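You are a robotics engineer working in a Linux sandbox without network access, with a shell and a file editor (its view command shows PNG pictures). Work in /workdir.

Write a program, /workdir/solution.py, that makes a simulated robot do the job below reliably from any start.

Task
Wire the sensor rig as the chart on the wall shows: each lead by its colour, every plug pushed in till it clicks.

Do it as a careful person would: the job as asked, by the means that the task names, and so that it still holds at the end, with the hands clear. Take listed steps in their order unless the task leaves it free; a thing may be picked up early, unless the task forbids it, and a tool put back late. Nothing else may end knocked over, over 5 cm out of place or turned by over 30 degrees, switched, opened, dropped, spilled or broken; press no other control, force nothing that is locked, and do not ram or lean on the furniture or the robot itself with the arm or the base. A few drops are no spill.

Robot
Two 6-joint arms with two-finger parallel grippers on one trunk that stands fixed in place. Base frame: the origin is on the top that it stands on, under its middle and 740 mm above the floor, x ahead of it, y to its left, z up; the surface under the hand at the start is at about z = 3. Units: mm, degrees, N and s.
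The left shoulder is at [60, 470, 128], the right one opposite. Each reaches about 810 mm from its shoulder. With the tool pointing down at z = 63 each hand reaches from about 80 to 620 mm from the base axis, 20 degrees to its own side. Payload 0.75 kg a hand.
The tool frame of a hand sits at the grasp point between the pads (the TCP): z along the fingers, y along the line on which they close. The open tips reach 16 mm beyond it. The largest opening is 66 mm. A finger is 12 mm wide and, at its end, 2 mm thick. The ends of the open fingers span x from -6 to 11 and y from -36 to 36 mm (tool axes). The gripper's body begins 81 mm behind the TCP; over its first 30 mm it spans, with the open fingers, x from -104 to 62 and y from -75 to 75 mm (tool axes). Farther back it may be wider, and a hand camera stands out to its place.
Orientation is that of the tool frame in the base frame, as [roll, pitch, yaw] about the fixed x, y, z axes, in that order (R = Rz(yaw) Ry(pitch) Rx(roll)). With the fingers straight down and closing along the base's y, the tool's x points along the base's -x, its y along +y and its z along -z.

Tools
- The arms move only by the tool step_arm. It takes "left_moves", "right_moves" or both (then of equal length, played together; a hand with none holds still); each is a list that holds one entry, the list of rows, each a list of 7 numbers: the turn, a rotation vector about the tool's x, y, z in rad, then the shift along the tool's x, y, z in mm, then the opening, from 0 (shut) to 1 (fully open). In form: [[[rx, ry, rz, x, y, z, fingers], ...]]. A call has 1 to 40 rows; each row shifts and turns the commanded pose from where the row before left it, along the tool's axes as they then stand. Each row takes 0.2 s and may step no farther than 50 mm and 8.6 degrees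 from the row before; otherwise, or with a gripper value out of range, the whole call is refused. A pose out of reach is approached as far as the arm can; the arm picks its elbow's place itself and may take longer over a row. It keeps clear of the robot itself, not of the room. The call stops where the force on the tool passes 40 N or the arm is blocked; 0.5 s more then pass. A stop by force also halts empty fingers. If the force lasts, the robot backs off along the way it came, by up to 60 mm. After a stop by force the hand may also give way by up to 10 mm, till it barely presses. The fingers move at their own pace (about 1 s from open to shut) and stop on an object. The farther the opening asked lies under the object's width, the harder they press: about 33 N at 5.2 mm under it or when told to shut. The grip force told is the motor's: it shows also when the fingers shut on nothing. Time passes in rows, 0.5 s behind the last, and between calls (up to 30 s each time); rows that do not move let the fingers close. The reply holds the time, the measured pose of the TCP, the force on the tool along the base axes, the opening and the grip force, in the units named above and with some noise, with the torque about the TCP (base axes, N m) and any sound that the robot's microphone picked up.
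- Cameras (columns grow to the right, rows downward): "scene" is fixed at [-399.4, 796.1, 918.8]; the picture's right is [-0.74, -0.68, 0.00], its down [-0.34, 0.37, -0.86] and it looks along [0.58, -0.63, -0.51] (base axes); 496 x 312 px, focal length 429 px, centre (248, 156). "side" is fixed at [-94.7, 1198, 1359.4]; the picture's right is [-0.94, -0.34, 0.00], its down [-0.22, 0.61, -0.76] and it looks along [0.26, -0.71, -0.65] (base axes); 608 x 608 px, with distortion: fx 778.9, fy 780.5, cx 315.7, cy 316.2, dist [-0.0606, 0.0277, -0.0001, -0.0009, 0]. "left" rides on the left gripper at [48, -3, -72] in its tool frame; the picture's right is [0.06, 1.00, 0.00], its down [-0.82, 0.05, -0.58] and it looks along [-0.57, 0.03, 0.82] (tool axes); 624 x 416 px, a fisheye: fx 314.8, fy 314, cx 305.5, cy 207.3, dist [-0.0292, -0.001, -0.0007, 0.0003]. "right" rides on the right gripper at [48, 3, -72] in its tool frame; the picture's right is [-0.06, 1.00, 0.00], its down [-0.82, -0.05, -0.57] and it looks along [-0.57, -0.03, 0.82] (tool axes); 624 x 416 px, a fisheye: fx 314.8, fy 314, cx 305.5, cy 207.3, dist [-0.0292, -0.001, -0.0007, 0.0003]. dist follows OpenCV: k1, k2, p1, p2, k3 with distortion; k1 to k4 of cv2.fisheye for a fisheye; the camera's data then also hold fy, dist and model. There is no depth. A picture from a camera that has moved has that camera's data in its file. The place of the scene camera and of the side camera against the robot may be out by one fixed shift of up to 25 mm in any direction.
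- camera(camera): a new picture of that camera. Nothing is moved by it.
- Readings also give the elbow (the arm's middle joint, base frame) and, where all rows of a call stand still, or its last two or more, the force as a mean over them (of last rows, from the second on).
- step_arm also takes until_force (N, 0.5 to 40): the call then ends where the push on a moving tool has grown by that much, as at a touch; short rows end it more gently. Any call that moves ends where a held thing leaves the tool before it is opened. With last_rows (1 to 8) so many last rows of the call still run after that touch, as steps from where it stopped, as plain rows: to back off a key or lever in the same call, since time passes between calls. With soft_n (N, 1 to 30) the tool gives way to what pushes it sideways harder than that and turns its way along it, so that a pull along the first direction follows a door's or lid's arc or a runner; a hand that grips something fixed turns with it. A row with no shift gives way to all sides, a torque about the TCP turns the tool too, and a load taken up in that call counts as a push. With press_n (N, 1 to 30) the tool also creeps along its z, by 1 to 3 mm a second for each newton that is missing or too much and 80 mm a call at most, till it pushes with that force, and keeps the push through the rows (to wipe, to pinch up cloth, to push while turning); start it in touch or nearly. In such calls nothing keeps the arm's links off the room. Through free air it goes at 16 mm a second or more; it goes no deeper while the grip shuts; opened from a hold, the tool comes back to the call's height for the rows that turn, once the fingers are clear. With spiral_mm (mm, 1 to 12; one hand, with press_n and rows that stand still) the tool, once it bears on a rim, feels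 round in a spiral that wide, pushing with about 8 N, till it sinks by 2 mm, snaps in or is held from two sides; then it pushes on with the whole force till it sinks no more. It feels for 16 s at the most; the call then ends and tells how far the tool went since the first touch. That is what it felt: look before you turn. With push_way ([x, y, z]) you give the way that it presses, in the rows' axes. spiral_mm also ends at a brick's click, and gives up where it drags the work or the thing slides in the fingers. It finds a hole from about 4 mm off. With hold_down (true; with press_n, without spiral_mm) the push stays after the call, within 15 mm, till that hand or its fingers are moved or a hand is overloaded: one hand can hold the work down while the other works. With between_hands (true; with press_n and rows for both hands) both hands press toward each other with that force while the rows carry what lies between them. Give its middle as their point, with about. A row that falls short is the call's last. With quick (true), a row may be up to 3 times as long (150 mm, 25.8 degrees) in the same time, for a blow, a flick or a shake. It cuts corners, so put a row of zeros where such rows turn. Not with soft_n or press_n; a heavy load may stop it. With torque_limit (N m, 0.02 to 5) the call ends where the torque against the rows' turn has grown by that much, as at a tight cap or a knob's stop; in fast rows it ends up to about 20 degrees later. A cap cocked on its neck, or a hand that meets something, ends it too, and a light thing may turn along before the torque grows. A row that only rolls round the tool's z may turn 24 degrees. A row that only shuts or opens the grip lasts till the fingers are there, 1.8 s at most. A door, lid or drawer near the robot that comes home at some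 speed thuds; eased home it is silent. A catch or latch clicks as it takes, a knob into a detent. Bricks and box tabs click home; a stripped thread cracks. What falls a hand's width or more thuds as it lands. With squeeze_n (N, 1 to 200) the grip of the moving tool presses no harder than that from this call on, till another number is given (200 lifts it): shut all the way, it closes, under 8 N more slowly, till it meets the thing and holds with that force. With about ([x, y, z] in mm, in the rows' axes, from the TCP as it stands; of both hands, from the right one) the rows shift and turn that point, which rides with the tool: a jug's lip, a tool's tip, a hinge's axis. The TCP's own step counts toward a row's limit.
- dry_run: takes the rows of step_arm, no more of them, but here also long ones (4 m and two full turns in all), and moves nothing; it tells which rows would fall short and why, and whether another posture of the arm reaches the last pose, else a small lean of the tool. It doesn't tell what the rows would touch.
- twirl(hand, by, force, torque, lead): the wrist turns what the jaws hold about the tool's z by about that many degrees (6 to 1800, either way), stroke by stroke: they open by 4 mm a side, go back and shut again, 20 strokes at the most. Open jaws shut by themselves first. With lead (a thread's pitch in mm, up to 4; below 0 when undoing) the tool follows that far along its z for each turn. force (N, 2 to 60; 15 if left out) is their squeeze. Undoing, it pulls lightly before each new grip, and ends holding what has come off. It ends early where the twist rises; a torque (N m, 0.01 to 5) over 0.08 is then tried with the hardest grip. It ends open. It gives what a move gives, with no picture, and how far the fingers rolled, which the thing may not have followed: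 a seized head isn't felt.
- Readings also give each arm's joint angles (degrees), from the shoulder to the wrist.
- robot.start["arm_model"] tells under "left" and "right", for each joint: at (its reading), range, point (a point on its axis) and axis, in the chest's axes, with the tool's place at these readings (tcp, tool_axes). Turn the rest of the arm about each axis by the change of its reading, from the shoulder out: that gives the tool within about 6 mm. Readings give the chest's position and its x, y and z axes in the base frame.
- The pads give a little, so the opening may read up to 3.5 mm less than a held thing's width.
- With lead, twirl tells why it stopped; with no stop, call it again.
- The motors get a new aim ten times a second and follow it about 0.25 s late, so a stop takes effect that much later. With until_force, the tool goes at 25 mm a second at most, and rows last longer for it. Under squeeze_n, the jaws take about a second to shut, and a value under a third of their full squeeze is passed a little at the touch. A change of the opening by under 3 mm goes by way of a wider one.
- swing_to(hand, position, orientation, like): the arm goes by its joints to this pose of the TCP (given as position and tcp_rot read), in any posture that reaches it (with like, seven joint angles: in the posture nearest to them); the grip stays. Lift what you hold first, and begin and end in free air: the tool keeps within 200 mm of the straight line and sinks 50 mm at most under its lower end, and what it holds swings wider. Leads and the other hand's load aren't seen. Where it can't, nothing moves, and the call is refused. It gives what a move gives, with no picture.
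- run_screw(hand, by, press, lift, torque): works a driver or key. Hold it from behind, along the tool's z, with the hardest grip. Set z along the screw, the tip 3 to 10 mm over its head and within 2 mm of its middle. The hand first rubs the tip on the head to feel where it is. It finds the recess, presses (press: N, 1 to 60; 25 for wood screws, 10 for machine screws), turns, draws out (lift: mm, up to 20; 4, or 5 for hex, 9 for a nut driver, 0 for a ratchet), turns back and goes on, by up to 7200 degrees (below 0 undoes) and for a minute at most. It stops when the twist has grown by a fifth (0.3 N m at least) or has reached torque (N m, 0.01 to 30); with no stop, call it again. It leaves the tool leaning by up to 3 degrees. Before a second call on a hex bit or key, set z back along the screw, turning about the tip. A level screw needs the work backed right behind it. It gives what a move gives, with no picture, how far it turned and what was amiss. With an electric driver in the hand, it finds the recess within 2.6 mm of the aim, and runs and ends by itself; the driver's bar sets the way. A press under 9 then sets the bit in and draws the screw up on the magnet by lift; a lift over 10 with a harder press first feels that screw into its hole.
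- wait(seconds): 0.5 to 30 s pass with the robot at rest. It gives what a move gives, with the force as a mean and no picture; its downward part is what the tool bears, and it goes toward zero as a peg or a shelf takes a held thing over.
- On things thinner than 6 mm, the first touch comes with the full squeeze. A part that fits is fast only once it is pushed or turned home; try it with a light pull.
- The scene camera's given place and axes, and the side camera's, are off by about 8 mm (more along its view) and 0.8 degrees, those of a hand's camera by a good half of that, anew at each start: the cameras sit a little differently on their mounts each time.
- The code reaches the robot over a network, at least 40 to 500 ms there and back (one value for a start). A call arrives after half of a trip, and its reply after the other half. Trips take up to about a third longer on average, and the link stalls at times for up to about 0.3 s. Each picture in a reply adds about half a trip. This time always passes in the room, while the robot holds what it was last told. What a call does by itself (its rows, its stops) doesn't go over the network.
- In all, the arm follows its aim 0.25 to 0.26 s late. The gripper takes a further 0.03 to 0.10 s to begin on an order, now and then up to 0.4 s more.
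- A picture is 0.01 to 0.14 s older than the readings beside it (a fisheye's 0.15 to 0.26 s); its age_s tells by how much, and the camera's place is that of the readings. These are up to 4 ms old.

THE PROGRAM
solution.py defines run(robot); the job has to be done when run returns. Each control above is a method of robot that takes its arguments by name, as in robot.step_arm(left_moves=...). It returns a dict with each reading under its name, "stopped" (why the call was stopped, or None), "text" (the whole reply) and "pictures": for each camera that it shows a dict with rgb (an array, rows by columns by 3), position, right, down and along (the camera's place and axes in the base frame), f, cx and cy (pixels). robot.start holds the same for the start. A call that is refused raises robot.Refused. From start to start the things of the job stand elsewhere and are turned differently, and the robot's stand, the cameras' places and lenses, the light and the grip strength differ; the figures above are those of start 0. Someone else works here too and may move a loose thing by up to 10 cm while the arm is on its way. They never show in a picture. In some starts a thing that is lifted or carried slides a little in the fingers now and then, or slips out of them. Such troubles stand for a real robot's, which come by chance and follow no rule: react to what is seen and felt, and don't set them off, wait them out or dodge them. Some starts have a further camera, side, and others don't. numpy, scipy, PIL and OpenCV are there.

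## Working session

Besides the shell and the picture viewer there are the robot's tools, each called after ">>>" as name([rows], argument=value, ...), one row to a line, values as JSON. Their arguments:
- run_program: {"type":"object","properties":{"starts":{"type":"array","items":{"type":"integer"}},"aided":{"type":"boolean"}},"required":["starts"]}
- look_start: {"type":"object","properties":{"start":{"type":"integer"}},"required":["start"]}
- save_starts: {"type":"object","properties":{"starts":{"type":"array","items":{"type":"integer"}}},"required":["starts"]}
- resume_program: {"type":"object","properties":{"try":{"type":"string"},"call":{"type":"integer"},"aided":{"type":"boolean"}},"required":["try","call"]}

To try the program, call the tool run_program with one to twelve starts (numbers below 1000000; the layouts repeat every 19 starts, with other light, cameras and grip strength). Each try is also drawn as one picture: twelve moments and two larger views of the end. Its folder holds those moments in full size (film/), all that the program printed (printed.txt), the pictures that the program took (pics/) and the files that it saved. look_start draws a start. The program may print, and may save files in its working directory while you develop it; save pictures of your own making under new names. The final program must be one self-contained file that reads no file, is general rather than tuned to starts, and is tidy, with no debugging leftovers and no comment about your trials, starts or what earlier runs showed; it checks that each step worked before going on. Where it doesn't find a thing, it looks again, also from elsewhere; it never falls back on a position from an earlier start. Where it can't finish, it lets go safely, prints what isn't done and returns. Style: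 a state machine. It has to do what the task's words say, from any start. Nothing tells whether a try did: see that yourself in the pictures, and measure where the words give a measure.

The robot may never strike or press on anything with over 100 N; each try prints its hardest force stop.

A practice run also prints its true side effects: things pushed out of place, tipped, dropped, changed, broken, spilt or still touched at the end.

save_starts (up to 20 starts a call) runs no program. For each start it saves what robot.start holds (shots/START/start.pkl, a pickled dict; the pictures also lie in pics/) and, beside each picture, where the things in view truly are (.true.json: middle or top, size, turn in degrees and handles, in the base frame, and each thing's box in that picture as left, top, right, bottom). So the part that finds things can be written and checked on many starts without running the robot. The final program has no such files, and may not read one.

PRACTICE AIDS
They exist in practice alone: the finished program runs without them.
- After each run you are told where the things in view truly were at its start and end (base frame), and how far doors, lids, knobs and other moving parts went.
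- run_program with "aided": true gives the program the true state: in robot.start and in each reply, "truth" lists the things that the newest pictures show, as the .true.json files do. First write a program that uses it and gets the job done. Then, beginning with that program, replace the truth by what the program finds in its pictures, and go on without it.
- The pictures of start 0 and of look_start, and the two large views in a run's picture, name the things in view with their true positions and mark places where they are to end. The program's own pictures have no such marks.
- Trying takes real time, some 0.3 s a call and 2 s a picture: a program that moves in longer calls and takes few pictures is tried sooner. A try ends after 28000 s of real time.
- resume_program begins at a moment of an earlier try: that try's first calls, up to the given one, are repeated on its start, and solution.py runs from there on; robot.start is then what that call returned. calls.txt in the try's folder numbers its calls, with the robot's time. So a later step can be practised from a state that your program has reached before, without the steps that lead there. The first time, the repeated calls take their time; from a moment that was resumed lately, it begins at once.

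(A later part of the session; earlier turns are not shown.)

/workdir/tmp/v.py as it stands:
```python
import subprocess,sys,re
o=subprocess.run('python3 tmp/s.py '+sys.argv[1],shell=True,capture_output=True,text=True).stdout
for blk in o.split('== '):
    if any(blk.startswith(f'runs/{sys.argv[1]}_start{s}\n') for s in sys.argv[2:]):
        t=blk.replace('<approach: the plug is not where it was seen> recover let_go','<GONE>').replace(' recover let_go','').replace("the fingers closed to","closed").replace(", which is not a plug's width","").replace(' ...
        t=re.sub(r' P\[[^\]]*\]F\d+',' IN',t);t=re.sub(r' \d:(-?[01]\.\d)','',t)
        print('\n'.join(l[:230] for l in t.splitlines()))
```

```bash
cd /workdir && cat src/7*.py
```

```text
# ---------------------------------------------------------------- the job

def viewpoints(*rows):
    return [Pose(np.array(row[:3], float), attitude(row[3] * DEG, row[4] * DEG)) for row in rows]


# Poses of the hand as x, y, z, yaw and pitch; those for searching and parking are in the base frame.
SEARCH_VIEWS = viewpoints((290, -200, 240, 0, 38), (250, -120, 260, 0, 42), (290, -300, 240, 0, 38),
                          (340, -200, 220, 0, 30), (280, -20, 260, 10, 38))
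PARKING = dict(zip(("right", "left"), viewpoints((300, -420, 260, 0, 0), (300, 360, 260, 0, 0))))
CALIBRATION_VIEWS = {
    "right": viewpoints((-190, 0, 230, 0, 5), (-170, -120, 150, 20, 25), (-90, -20, 100, 0, 32),
                        (-110, 110, 130, 10, 32)),
    "left": viewpoints((-190, 190, 210, -25, 30), (-190, 220, 190, -20, 12), (-110, 250, 130, -20, 30),
                       (-90, 200, 105, 0, 32))}
CHART_VIEWS = viewpoints((-235, 20, 245, 0, 43), (-200, -40, 260, 0, 48), (-200, 70, 260, 0, 48),
                         (-270, 20, 270, 0, 45), (-170, 0, 200, 0, 38))
OVERVIEWS = viewpoints((-215, 95, 215, 0, 14), (-215, -95, 215, 0, 12), (-290, -120, 200, 0, 8), (-290, 100, 200, 0, 8),
                       (-150, 170, 160, 10, 20), (-210, 220, 220, 20, 15), (-140, 0, 160, 0, 15),
                       (-150, -170, 160, -10, 20), (-230, -240, 220, -20, 5))
INSPECTION_VIEWS = viewpoints((-95, 200, 135, 0, 24), (-90, 45, 135, 0, 20), (-90, -45, 135, 0, 20),
                              (-90, -195, 135, 0, 20), (-110, -150, 150, 0, 28), (-110, 0, 150, 0, 28),
                              (-110, 160, 150, 10, 28))
SOCKET_NAMES = ("the far left device", "the near left device", "hub port 1", "hub port 2", "hub port 3", "hub port 4",
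                "the near right device", "the far right device")
MOST_SETBACKS = 40


class Job:
    """Each state is a method that returns the next one; a Setback leads to the state recover."""

    def __init__(self, robot):
        self.troubles = (Setback, robot.Refused, np.linalg.LinAlgError)
        self.calibration = Calibration(robot.start)
        self.arms = [Arm(robot, side, self.calibration) for side in ("right", "left")]
        self.wiring = {}            # the chart's colour for each socket
        self.filled = set()         # sockets with their plug in
        self.latched = set()        # those of them that clicked
        self.loose = set()          # those of them whose plug is not all the way in
        self.unsure = False         # whether the sockets need a new look
        self.pressed = Counter()    # how often each socket's plug was pressed home
        self.pulled = set()         # colours just drawn out by the lead
        self.tried = []             # colour and place of each plug gone for
        self.setbacks = 0
        self.overviews, self.close_views = [], []

        self.plug = self.socket = self.grasp = None
        self.ways = []              # ways to get the fingers round the plug
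        self.retries = 0            # earlier goes at this plug where it lies
        self.misses = 0             # failed goes at the socket with this grip
        self.hold = None            # the plug's pose in the tool frame
        self.draped = False         # whether another lead lies on the held plug
        self.axes = None            # the plug's axes for the push
        self.bias = np.zeros(3)     # how far the last picture put the nose from the readings

    def run(self):
        state = self.find_rig
        while state:
            try:
                state = state()
            except self.troubles as setback:
                print(f"{state.__name__}: {setback}")
                self.setbacks += 1
                if state == self.recover:
                    self.hold = None
                state = self.recover if self.setbacks < MOST_SETBACKS + 5 else None
        left_open = [name for socket, name in enumerate(SOCKET_NAMES) if socket not in self.filled - self.loose]
        print("Not plugged in: " + ", ".join(left_open) if left_open else "The rig is wired as the chart shows.")

    # ---- helpers

    @property
    def ready_arms(self):
        return [arm for arm in self.arms if arm.calibrated]

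    def rise(self):
        pose = self.arm.pose
        if pose.p[2] < 130:
            self.arm.move(pose.shifted((140 - pose.p[2]) * Z - 15 * X))

    def park(self, arm):
        arm.opening = 1.0
        arm.move(self.calibration.base @ PARKING[arm.side])

    def take_turn(self, arm):
        if arm is not self.arm:
            self.rise()
            self.park(self.arm)
            self.arm = arm

    def look_from(self, pose, match=0):
        """A picture from a pose, or from as near it as the arm reaches with ease."""
        arm = self.arm
        inward = unit((self.calibration.base.apply(arm.chain.points[0]) - pose.p) * (X + Y))
        nearer = (pose.shifted(distance * inward) for distance in range(0, 100, 8))
        self.rise()
        arm.opening = 1.0
        arm.move(next((option for option in nearer if arm.strain(option) < 0.7), pose))
        return arm.look(self.filled, match)

    def calibrate(self, views):
        """Learns how the arm and its camera differ from their readings."""
        arm, mount = self.arm, None
        for pose in CALIBRATION_VIEWS[arm.side]:
            views.append(self.look_from(pose, match=3 if sum(view.located for view in views) < 2 else 2))
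            if not mount and len(views) >= 3:
                mount = measure_mount(views, self.calibration.mounts[arm.side])
                if mount:
                    self.calibration.add_mount(arm.side, *mount)
        arm.calibrated = mount is not None and sum(view.located for view in views) >= 3
        if not arm.calibrated:
            raise Setback(f"the {arm.side} arm could not be calibrated")

    def look_for_plugs(self, wanted):
        """Looks from one place after another till all wanted plugs are seen well, else adds doubtful ones."""
        plugs, self.overviews = [], []
        for pose in OVERVIEWS:
            view = self.look_from(pose)
            self.overviews.append(view)
            for plug in find_plugs(view, wanted, self.filled):
                plug.clutter = clutter(view, plug.pose)
                plugs = distinct(plugs + [plug])
            missing = wanted - Counter(plug.colour for plug in plugs if plug.sure)
            simple = len(wanted) == 1 and not any(self.attempts(plug) for plug in plugs)
            if not missing and (simple or len(self.overviews) >= 4):
                break
        return [plug for plug in plugs if plug.sure or missing[plug.colour]]

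    def doubt(self, plug):
        """What speaks against going for this plug now."""
        return 12 * plug.clutter + 4 * self.attempts(plug) + (0 if plug.sure else 4 + 40 * max(0, 0.8 - plug.fit))

    def attempts(self, plug):
        return sum(colour == plug.colour and np.linalg.norm(place - plug.pose.p) < 30 for colour, place in self.tried)

    def choose(self, plug, socket):
        """Makes this the task in hand; tells whether there is a grasp for it."""
        self.plug, self.socket, self.hold, self.misses = plug, socket, None, 0
        self.grasp = plan_grasp(self.ready_arms, plug, socket, self.filled - {socket})
        return self.grasp is not None

    def follow(self, view):
        """Measures the chosen plug anew in a close view; tells whether it shows there."""
        self.close_views.append(view)
        plug = follow_plug(view, self.plug, self.filled)
        self.plug = plug or self.plug
        return plug is not None

    def measure_hold(self):
        """Finds the plug in the fingers; gives how far the picture puts its nose from the readings."""
        arm = self.arm
        if not arm.holding:
            raise Setback("the plug has left the fingers")
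        view = arm.look(self.filled, hold=self.hold)
        plug = find_held(view, self.plug.colour, self.hold)
        if plug:
            self.hold = view.tool.inverse() @ plug.pose
        else:
            self.misses += 1
        self.draped = is_draped(view, self.plug.colour, view.tool @ self.hold)
        return (view.tool @ self.hold).apply(NOSE_REACH * X) - self.nose()

    def nose(self):
        return (self.arm.pose @ self.hold).apply(NOSE_REACH * X)

    def goal(self, distance):
        """The tool's pose that puts the nose so far in front of the socket."""
        return (plug_at_socket(self.socket, distance, self.axes) @ self.hold.inverse()).shifted(-self.bias)

    def entry(self):
        """Where the nose is from the socket's mouth."""
        return self.nose() + self.bias - SOCKETS[self.socket]

    def draw_clear(self):
        """Draws the held plug back from the rig and lifts it."""
        pose, nose = self.arm.pose, self.nose()
        back = pose.shifted(-max(0, nose[0] + 52) * X)
        if nose[2] < 30:
            back = back.shifted(10 * Z)
        self.arm.move(back, back.shifted(max(0, CARRY_Z - (back @ self.hold).p[2]) * Z), stride=15)

    def lower(self, tool, back=0, aside=0):
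        """Comes down to a pose. From aside it moves across just over the plug, from the back along the mat."""
        arm = self.arm
        arm.move(offset(tool, back, aside, 45), offset(tool, back, aside, 26), stride=8)
        arm.edge(offset(tool, back, aside, 20), 1)
        for share in (1, 0.75, 0.5, 0.25, 0, 0) if aside else ():
            arm.edge(offset(tool, back, share * aside, 17))
        for height, gain in ((14, 0.6), (8, 0.5), (3.5, 0.5)):
            arm.edge(offset(tool, back, up=height), gain)
        for distance in range(back - 6, -1, -6):
            arm.edge(offset(tool, distance, up=3))
        arm.edge(tool)

    def grip(self):
        self.arm.set_gap(0)
        if not self.arm.holding:
            raise Setback(f"the fingers closed to {self.arm.gap} mm, which is not a plug's width")
        self.hold = centred(self.arm.pose.inverse() @ self.plug.pose)

    def is_loose(self, socket, proud):
        """Whether a plug that stands so far proud needs pressing home; any doubt counts till it was pressed twice."""
        if self.pressed[socket] < 2:
            return proud > 1.2 or socket not in self.latched
        return proud > (2.5 if socket in self.latched else 1.6)

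    # ---- states

    def find_rig(self):
        """Looks for the row of sockets from one place after another, and calibrates the right arm on it."""
        left = self.arms[1]
        self.calibration.assume_rig(*RIG_GUESS)
        if self.calibration.base.inverse().apply(left.pose.p)[1] < 300:
            self.park(left)
        for pose in SEARCH_VIEWS:
            view = self.look_from(self.calibration.base @ pose, match=6)
            if view.located:
                self.calibrate([view])
                return self.read_chart
        raise Setback("the rig was not found")

    def read_chart(self):
        """Looks at the chart and the labels till each socket's colour is beyond doubt."""
        chart = Chart()
        for pose in CHART_VIEWS:
            view = self.look_from(pose)
            if view.located:
                chart.add(view)
            self.wiring = chart.wiring()
            if self.wiring:
                return self.prepare_left_arm
        raise Setback("the chart could not be read")

    def prepare_left_arm(self):
        """Calibrates the left arm while the sockets are still empty and can serve as marks."""
        self.take_turn(self.arms[1])
        self.calibrate([])
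        return self.survey

    def survey(self):
        """Looks over the loose plugs and chooses the next one, its socket and its grasp."""
        self.take_turn(self.arms[0])
        wanted = Counter(colour for socket, colour in self.wiring.items() if socket not in self.filled)
        if not wanted or self.unsure or any(arm.popped for arm in self.arms):
            return self.inspect
        plugs = self.look_for_plugs(wanted)
        tasks = order_tasks(plugs, self.wiring, self.filled, find_crossings(self.overviews, wanted))
        if not tasks:
            self.unsure = True
            raise Setback("no loose plug was found")
        number, socket = min(tasks, key=lambda task: tasks[task] + self.doubt(plugs[task[0]]))
        plug = plugs[number]
        self.retries = self.attempts(plug)
        self.tried.append((plug.colour, plug.pose.p))
        return self.approach if self.choose(plug, socket) else self.pull_out

    def pull_out(self):
        """Draws a plug that is hemmed in into the open by its lead."""
        over = Pose(self.plug.point(-PLUG_TAIL) + (-75, 0, 135), attitude(0, 15 * DEG))
        self.take_turn(min(self.ready_arms, key=lambda arm: arm.strain(over) + ARM_COST[arm.side]))
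        self.close_views = []
        sightings = [self.follow(self.look_from(over.shifted(aside * Y))) for aside in (40, -40)]
        if not any(sightings) and self.retries < 2:
            raise Setback("the plug is not where it was seen")
        self.pulled.add(self.plug.colour)
        anchors = [socket for socket in self.filled if self.wiring[socket] == self.plug.colour]
        pull = plan_pull(self.ready_arms, self.plug, self.close_views, self.filled, anchors)
        if not pull and self.grasp:
            return self.approach
        if not pull:
            raise Setback("there is no room to take the plug or its lead")
        arm, tool, shift = pull
        self.take_turn(arm)
        arm.opening = PINCH_GAP / FULL_GAP
        arm.move(tool.shifted(80 * Z))
        self.lower(tool)
        arm.set_gap(0)
        if not 1.2 < arm.gap < 6:
            raise Setback(f"the fingers closed to {arm.gap} mm, which is not a lead's width")
        arm.move(arm.pose.shifted(shift + 4 * Z), stride=6)
        self.setbacks += 1
        return self.let_go

    def approach(self):
        """Hovers over the plug, makes sure that it still lies there and measures it closely."""
        arm = self.grasp.arm
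        self.take_turn(arm)
        self.close_views = []
        arm.opening = GRASP_GAP / FULL_GAP
        arm.move(plan_side_view(arm, grasp_pose(self.plug.pose, self.grasp.hold()), self.filled, (-1) ** self.retries))
        self.follow(arm.look(self.filled))
        if not self.choose(self.plug, self.socket) or self.grasp.arm is not arm:
            raise Setback("the plug cannot be taken as it lies")
        tool = grasp_pose(self.plug.pose, self.grasp.hold())
        arm.move(tool.shifted(70 * Z), tool.shifted(46 * Z))
        if not self.follow(arm.look(self.filled)) and self.retries < 2:
            raise Setback("the plug is not where it was seen")
        self.ways = ways_in(self.grasp, self.plug, self.close_views, self.filled)
        risky = not self.ways or self.ways[0].risk > 0.45 or self.retries >= 2
        hemmed_in = risky or is_overhung(self.close_views, self.plug)
        return self.pull_out if hemmed_in and self.plug.colour not in self.pulled else self.take

    def take(self):
        """Closes the fingers on the plug and lifts it, going in and out under any lead that passes over it."""
        arm = self.arm
        self.pulled.discard(self.plug.colour)
        if not self.ways:
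            raise Setback("there is no room for the fingers")
        way = self.ways[self.retries // 2 * 3 % len(self.ways)]
        arm.opening = way.gap / FULL_GAP
        self.lower(way.tool, way.back, way.aside)
        self.grip()
        if way.back or way.aside:
            arm.move(offset(arm.pose, way.back + 20 * bool(way.back), way.aside, 8), stride=10)
        self.draw_clear()
        self.measure_hold()
        return self.line_up

    def line_up(self):
        """Brings the plug's nose to the mouth of the socket."""
        arm = self.arm
        _, self.axes = plan_insertion(arm, self.hold, self.socket, self.filled)
        if self.axes is None or self.draped or self.misses >= 4:
            return self.lay_down
        self.bias = np.zeros(3)
        over = self.goal(58)
        arm.move(over.shifted((CARRY_Z - SOCKETS[self.socket, 2]) * Z), self.goal(45))
        arm.move(self.goal(33).shifted(-2 * Z), stride=5)
        arm.edge(self.goal(29).shifted(-2 * Z), 1)
        for distance in (25, 24, 23):
            arm.edge(self.goal(distance).shifted(-2 * Z))
            if self.entry()[2] < 1.5:
                break
        before = self.nose()
        self.bias = self.measure_hold()
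        if self.draped or np.linalg.norm(self.nose() - before) > 3 or np.linalg.norm(self.bias) > 1.5:
            self.misses += 1
            self.draw_clear()
            return self.line_up
        for distance in (19, 15, 11, 8, 5, 3):
            arm.edge(self.goal(distance))
        for distance in (2.5, 2, 1.5):
            if np.linalg.norm(self.entry()[1:]) > 1:
                arm.edge(self.goal(distance))
        return self.push

    def push(self):
        """Pushes harder and harder along the socket's axis till the plug clicks.

        A plug that sticks half way in is left there, to be pressed home with a new grip.
        """
        arm = self.arm
        arm.clicked = False
        with noted("push"):
            arm.edge(self.goal(0))
            arm.edge(self.goal(-2.5), 0.3)
            for force in np.arange(3, 34, 2.5):
                depth = self.entry()[0]
                if arm.clicked or arm.force[0] < -33 or force > 8 and depth < 1.5:
                    break
                arm.lean(force * X, 0.4 * arm.pose.step_to(self.goal(-depth)))
        depth = self.entry()[0]
        arm.relax()
        if arm.clicked:
            return self.release
        print(f"push: no click with the nose {depth:.0f} mm in")
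        if depth > 5:
            self.setbacks += 1
            self.unsure = True
            return self.release
        self.misses += 1
        self.draw_clear()
        self.measure_hold()
        return self.line_up

    def release(self):
        """Leaves the plug in its socket and lifts the open fingers off it."""
        self.filled.add(self.socket)
        if self.arm.clicked:
            self.latched.add(self.socket)
        self.hold = None
        self.arm.set_gap(GRASP_GAP)
        self.arm.move(self.arm.pose.shifted(45 * self.axes[:, 2] - 10 * X), stride=20)
        return self.survey

    def lay_down(self):
        """Lays the held plug on the mat, to take it anew."""
        tool = plan_lay_down(self.arm, self.hold, self.socket, self.filled, self.overviews)
        if tool is None:
            raise Setback("there is no place to lay the plug down")
        self.arm.move(tool.shifted((CARRY_Z - LYING_Z) * Z))
        self.lower(tool)
        self.hold = None
        self.setbacks += 1
        return self.let_go

    def inspect(self):
        """Checks in close pictures which sockets have their plug, and whether it is all the way in."""
        self.unsure = False
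        for arm in self.arms:
            arm.popped = False
        seen = defaultdict(list)
        for pose in INSPECTION_VIEWS:
            near = [socket for socket in self.wiring if abs(SOCKETS[socket, 1] - pose.p[1]) < 100]
            if all(any(plug.fit > 0.85 for plug in seen[socket]) for socket in near):
                continue
            view = self.look_from(pose)
            for socket in near:
                plug = find_in_socket(view, self.wiring[socket], socket)
                seen[socket] += [plug] if plug else []
        self.filled = {socket for socket in seen if seen[socket]}
        proud = {socket: np.average([-SEATED_RIM - plug.pose.p[0] for plug in seen[socket]],
                                    weights=[(plug.fit - 0.5) ** 2 for plug in seen[socket]]) for socket in self.filled}
        self.latched &= self.filled
        self.loose = {socket for socket in proud if self.is_loose(socket, proud[socket])}
        for socket in sorted(self.loose, key=lambda socket: self.pressed[socket]):
            plug = Plug(self.wiring[socket], Pose(SOCKETS[socket] - (SEATED_RIM + proud[socket]) * X, np.eye(3)))
            if self.pressed[socket] < 4 and self.choose(plug, socket):
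                return self.press_home
        return self.finish if len(self.filled) == len(self.wiring) else self.survey

    def press_home(self):
        """Takes hold of a plug that stands proud and pushes it home; one that will not latch is drawn out again."""
        arm = self.grasp.arm
        self.take_turn(arm)
        self.pressed[self.socket] += 1
        tool = grasp_pose(self.plug.pose, self.grasp.hold())
        arm.opening = GRASP_GAP / FULL_GAP
        arm.move(tool.shifted(70 * Z), tool.shifted(46 * Z))
        arm.look(self.filled)
        self.lower(tool)
        self.grip()
        if self.pressed[self.socket] > 2 and self.socket not in self.latched:
            self.filled.remove(self.socket)
            del self.pressed[self.socket]
            self.draw_clear()
            return self.lay_down
        self.hold, arm.clicked = None, False
        with noted("press_home"):
            for force in np.arange(5, 33, 3.0):
                if force > 20 and (arm.clicked or self.socket in self.latched) or arm.force[0] < -33:
                    break
                arm.lean(force * X, np.zeros(6))
        arm.relax()
        self.axes = turn(self.grasp.roll * X)
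        return self.release

    def recover(self):
        """Gets the hand free, keeping a plug that it holds well."""
        arm = self.arm
        arm.relax()
        arm.send([], 4)
        if arm.holding and self.hold is not None:
            self.misses += 1
            self.draw_clear()
            return self.line_up if self.misses < 6 and self.setbacks < MOST_SETBACKS else self.let_go
        self.unsure |= self.hold is not None
        return self.let_go

    def let_go(self):
        """Sets down what the fingers hold, opens them and lifts the hand."""
        arm, hold, self.hold = self.arm, self.hold, None
        if arm.holding and hold is not None:
            arm.move(arm.pose.shifted((LYING_Z + 4 - (arm.pose @ hold).p[2]) * Z), stride=12)
        if arm.opening == 0:
            arm.set_gap(GRASP_GAP)
        self.rise()
        if self.setbacks >= MOST_SETBACKS:
            return self.finish
        return self.survey if self.wiring else self.find_rig

    def finish(self):
        """Takes the hand clear of the work."""
        self.rise()
        self.park(self.arm)


def run(robot):
    Job(robot).run()
```

```bash
cd /workdir && cat tmp/t23.py; cat tmp/debug.py; ls -t tmp/*.py | head -5; cat $(ls -t tmp/t*.py | head -1); python3 tmp/v.py 034 57017 | head -80
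```

```text
import glob,pickle,time,sys,json
for f in sorted(glob.glob('src/[1-7]*.py')): exec(open(f).read())
from PIL import Image
np.set_printoptions(precision=2,suppress=True,linewidth=170)
def load(run):
    R=pickle.load(open(f'{run}/rec.pkl','rb'))
    files=sorted((f for f in glob.glob(f'{run}/pics/*.png') if not f.split('/')[-1].startswith('000_')),key=lambda f:int(f.split('/')[-1].split('_')[0]))
    return R,files
def view_of(R,files,i):
    r=R[i];pic=dict(r['pic']);pic['rgb']=np.array(Image.open(files[i]).convert('RGB'))
    v=View(pic,r['gap'],r.get('hold') and Pose(*r['hold']));v.pose=Pose(*r['pose']);v.tool=Pose(*r['tool']);v.located=r['located'];return v
if __name__=='__main__':
    R,files=load(sys.argv[1]);print(len(R),len(files))
    c=Chart()
    for i in range(5,10):
        v=view_of(R,files,i);c.add(v,66);print(i,len(read_words(v)),list(read_labels(v,66)),c.wiring())
    for sockets in (HUB_PORTS, DEVICES): print(np.array([[c.likeness((colour, sockets), socket) for socket in sockets] for colour in HUES]))


import pickle,time,builtins
np.set_printoptions(precision=1,suppress=True,linewidth=200)
LOG=open('log.txt','w')
def log(*a): builtins.print(*a,file=LOG,flush=True)
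def print(*a): log('!!',*a);builtins.print(*a)
REC=[];JOB=[]
def _wrap(name):
    f=getattr(Job,name)
    def g(self):
        JOB[:]=[self]
        try: return f(self)
        finally:
            a=self.arm;x=''
            if name=='survey' and not self.grasp and self.plug: x=f'{self.plug.colour} {self.plug.pose.p} h0 -> {self.socket} none no grasp'
            if name=='survey' and self.grasp and self.socket not in self.filled: G=self.grasp;x=f'{self.plug.colour} {self.plug.pose.p} h{heading(self.plug.pose.R[:,0])/DEG:.0f} -> {self.socket} {G.arm.side} p{G.pitch/DEG:.0f} r{G.roll/DEG:.0f} b{G.backward:d} c{G.cost:.1f}'
            if name=='approach': x=f'{self.plug.pose.p} tilt {self.plug.pose.R[2,0]/DEG:.0f} fit {self.plug.fit:.2f} risk {self.ways[0].risk if self.ways else 9:.2f}'
            if name=='take': x=f'gap {a.gap} hold {self.hold and self.hold.p}'
            if name in('line_up','push') and self.hold is not None and getattr(self,'axes',None) is not None: x=f'entry {self.entry()} bias {self.bias} hold {self.hold.p} pitch {np.arcsin(a.pose.R[0,2])/DEG:.0f} roll {np.arcsin(self.axes[2,1])/DEG:.0f} F {getattr(a,"peak",0):.0f}'
            if name=='push': log('#trace',' '.join('%.0f,%.1f,%.1f'%tuple(e) for e in TR));TR.clear();log('#trace lean',*LT,'grip',a.reply[a.side+'_grip_force']);LT.clear()
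            if name=='read_chart': x=str(self.wiring)
            if name in('find_rig','prepare_left_arm'): x=str([r['located'] for r in REC])+str(self.calibration.x[:3])
            if name not in('release',): log(f'{a.reply["clock"]:.0f}s pic{len(REC)}',name,x)
    g.__name__=name
    setattr(Job,name,g)
for n in 'find_rig read_chart prepare_left_arm survey pull_out approach take line_up push release lay_down press_home inspect recover let_go'.split(): _wrap(n)
_pp=plan_pull
def plan_pull(*a):
    r=_pp(*a);log('# pull',*((r[0].side,r[1].p.round(),r[2].round()) if r else ('none',)));return r
_ot=order_tasks
def order_tasks(plugs,wiring,filled,crossings):
    if crossings: log('#',' '.join(sorted(a[0]+'<'+b[0] for a,b in crossings)))
    return _ot(plugs,wiring,filled,crossings)
_lower=Job.lower
def lower(self,tool,back=0,aside=0):
    _lower(self,tool,back,aside);e=tool.R.T@(self.arm.pose.p-tool.p)
    if back or aside or np.abs(e).max()>2.5: log('# back',back,'aside',aside,'gap',round(self.arm.opening*66),'err',e)
Job.lower=lower
_edge=Arm.edge;TR=[]
def edge(self,goal,gain=.5):
    _edge(self,goal,gain);j=JOB[0]
    if j.hold is not None and j.axes is not None and abs(j.entry()[0])<32 and abs(j.entry()[2])<9: TR.append(j.entry())
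Arm.edge=edge
_lean=Arm.lean;LT=[]
def lean(self,force,steer):
    if force.any(): self.peak=force[0]
    _lean(self,force,steer);j=JOB[0]
    if j.hold is not None and force.any(): LT.append('%.0f:%.1f,%.1f,%.1f|%.0f,%.0f,%.0f'%(force[0],*j.entry(),*self.force))
Arm.lean=lean
_read=Arm._read
def read(self,r):
    if r.get('heard') and r['heard']!='snap': log('heard',r['heard'],r['clock'])
    return _read(self,r)
Arm._read=read
_fis=find_in_socket
def find_in_socket(view,colour,socket):
    p=_fis(view,colour,socket);log('  in socket',socket,p and (np.round(p.pose.p[0]+SEATED_RIM,1).item(),round(float(p.fit),2)));return p
_look=Arm.look
def look(self,filled=(),match=0,hold=None):
    cam=self.robot.camera
    class Spy:
        def camera(s,**k):
            s.r=cam(**k);return s.r
    robot=self.robot;self.robot=spy=Spy()
    try: v=_look(self,filled,match,hold)
    finally: self.robot=robot
    REC.append(dict(pic={k:x for k,x in spy.r['pictures'][self.side].items() if k!='rgb'},truth=spy.r.get('truth'),side=self.side,q=self.q,gap=self.gap,filled=tuple(filled),match=match,pose=(v.pose.p,v.pose.R),tool=(v.tool.p,v.tool.R),located=v.located,hold=hold and (hold.p,hold.R)))
    return v
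Arm.look=look
def run(robot):
    try: Job(robot).run()
    finally:
        import resource;log('#trace rss',resource.getrusage(resource.RUSAGE_SELF).ru_maxrss//1024,'cpu',round(time.process_time()))
        for r in REC: r['pic']={k:x for k,x in r['pic'].items() if k!='rgb'}
        pickle.dump(REC,open('rec.pkl','wb'))
tmp/w.py
tmp/t43.py
tmp/t42.py
tmp/t23.py
tmp/v.py
exec(open('tmp/t23.py').read().split("if __name__")[0])
for a in sys.argv[1:]:
    run,lo=a.split(':');R,files=load('runs/'+run);lo=int(lo)
    print(run,find_crossings([view_of(R,files,i-1) for i in range(lo-3,lo+1)],HUES))
runs/034_start57017
 find_rig pic5 read_chart pic6 prepare_left_arm
pic14 o(-56,-177) h-24>5 r f0.79 g14.2 IN <# g<o>
pic22 o(-92,-257) h-29>6 r f0.96 g13.2 IN
pic30 g(-122,-101) h-34>7 r f0.94 g13.7 IN
pic38 g(-71,-28) h11>4 r f0.94 g13.1 IN
pic46 y(-152,34) h-29>3 r f0.93 g13.7 IN
pic54 y(-100,123) h14>0 r c2.0 f0.90 g12.9 line_up lay_down let_go
pic61 y(-90,165) h25>0 r c2.0 f0.94 g13.1 line_up <# back 0 aside 0 gap 0 err [-2.5  3.9 -3.3]> lay_down let_go
pic68 y(-161,200) h56>0 r c2.0 f0.94 g13.2 line_up lay_down let_go
pic75 y(-122,172) h39>0 r c2.0 f0.94 g12.9 line_up lay_down let_go
pic82 b(-203,164) h-8>2 r f0.94 g13.4 IN <# y<b>
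pic90 b(-200,263) h68>1 r f0.94 g13.0 IN
pic98 y(-87,126) h13>0 r c2.0 f0.94 g13.3 line_up lay_down let_go
pic105 y(-140,186) h27>0 r c2.0 f0.96 <# pull right [-175.  168.   22.] [-21. -11.   0.]> pull_out let_go
pic113 y(-160,183) h43>0 r c2.0 f0.94 g12.9 line_up lay_down let_go
pic120 y(-89,120) h-0>0 r c2.0 f0.90 <# pull right [-137.  117.   22.] [-34.  -3.  -0.]> pull_out let_go
pic128 y(-124,131) h14>0 r c2.0 f0.94 g13.0 line_up lay_down let_go
pic135 y(-144,186) h26>0 r c2.0 f0.94 <# pull none> pull_out f0.94 <# back 12 aside 0 gap 26 err [1.2 1.2 0.6]> g13.0 line_up lay_down let_go
pic146 y(-119,120) h0>0 r c2.0 f0.92 <# pull right [-158.  120.   22.] [-24.  -0.   0.]> pull_out let_go
pic154 y(-143,126) h7>0 r c2.0 f0.96 g13.3 line_up lay_down let_go
pic161 y(-90,120) h-0>0 r c2.0 f0.95 <# pull right [-138.  118.   22.] [-34.  -2.   0.]> pull_out let_go
pic169 y(-124,132) h11>0 r c2.0 f0.96 risk0.19 <# back 0 aside -27 gap 26 err [-1.   2.2 -1.2]> g13.0 line_up lay_down let_go
pic176 y(-89,119) h23>0 r c2.0 f0.93 <# pull right [-129.  101.   22.] [-26. -12.   0.]> pull_out let_go
pic184 y(-116,110) h23>0 r c2.0 f0.96 <# back 12 aside 0 gap 22 err [ 2.  -0.3  0.2]> g13.1 line_up lay_down let_go
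pic191 y(-145,186) h26>0 r c2.0 f0.94 <# pull none> pull_out f0.94 <# back 0 aside 27 gap 26 err [-2.1 -1.6 -2.2]> g13.1 <push: stopped in row 4 (right hand): the arm was blocked; the commande> <push: no click with the nose 10 mm 
pic199 survey inspect <# back 0 aside 0 gap 26 err [-3.8  1.4 -3. ]> press_home
pic204 survey inspect press_home
pic209 survey inspect <The rig is wired as the chart shows.>
```

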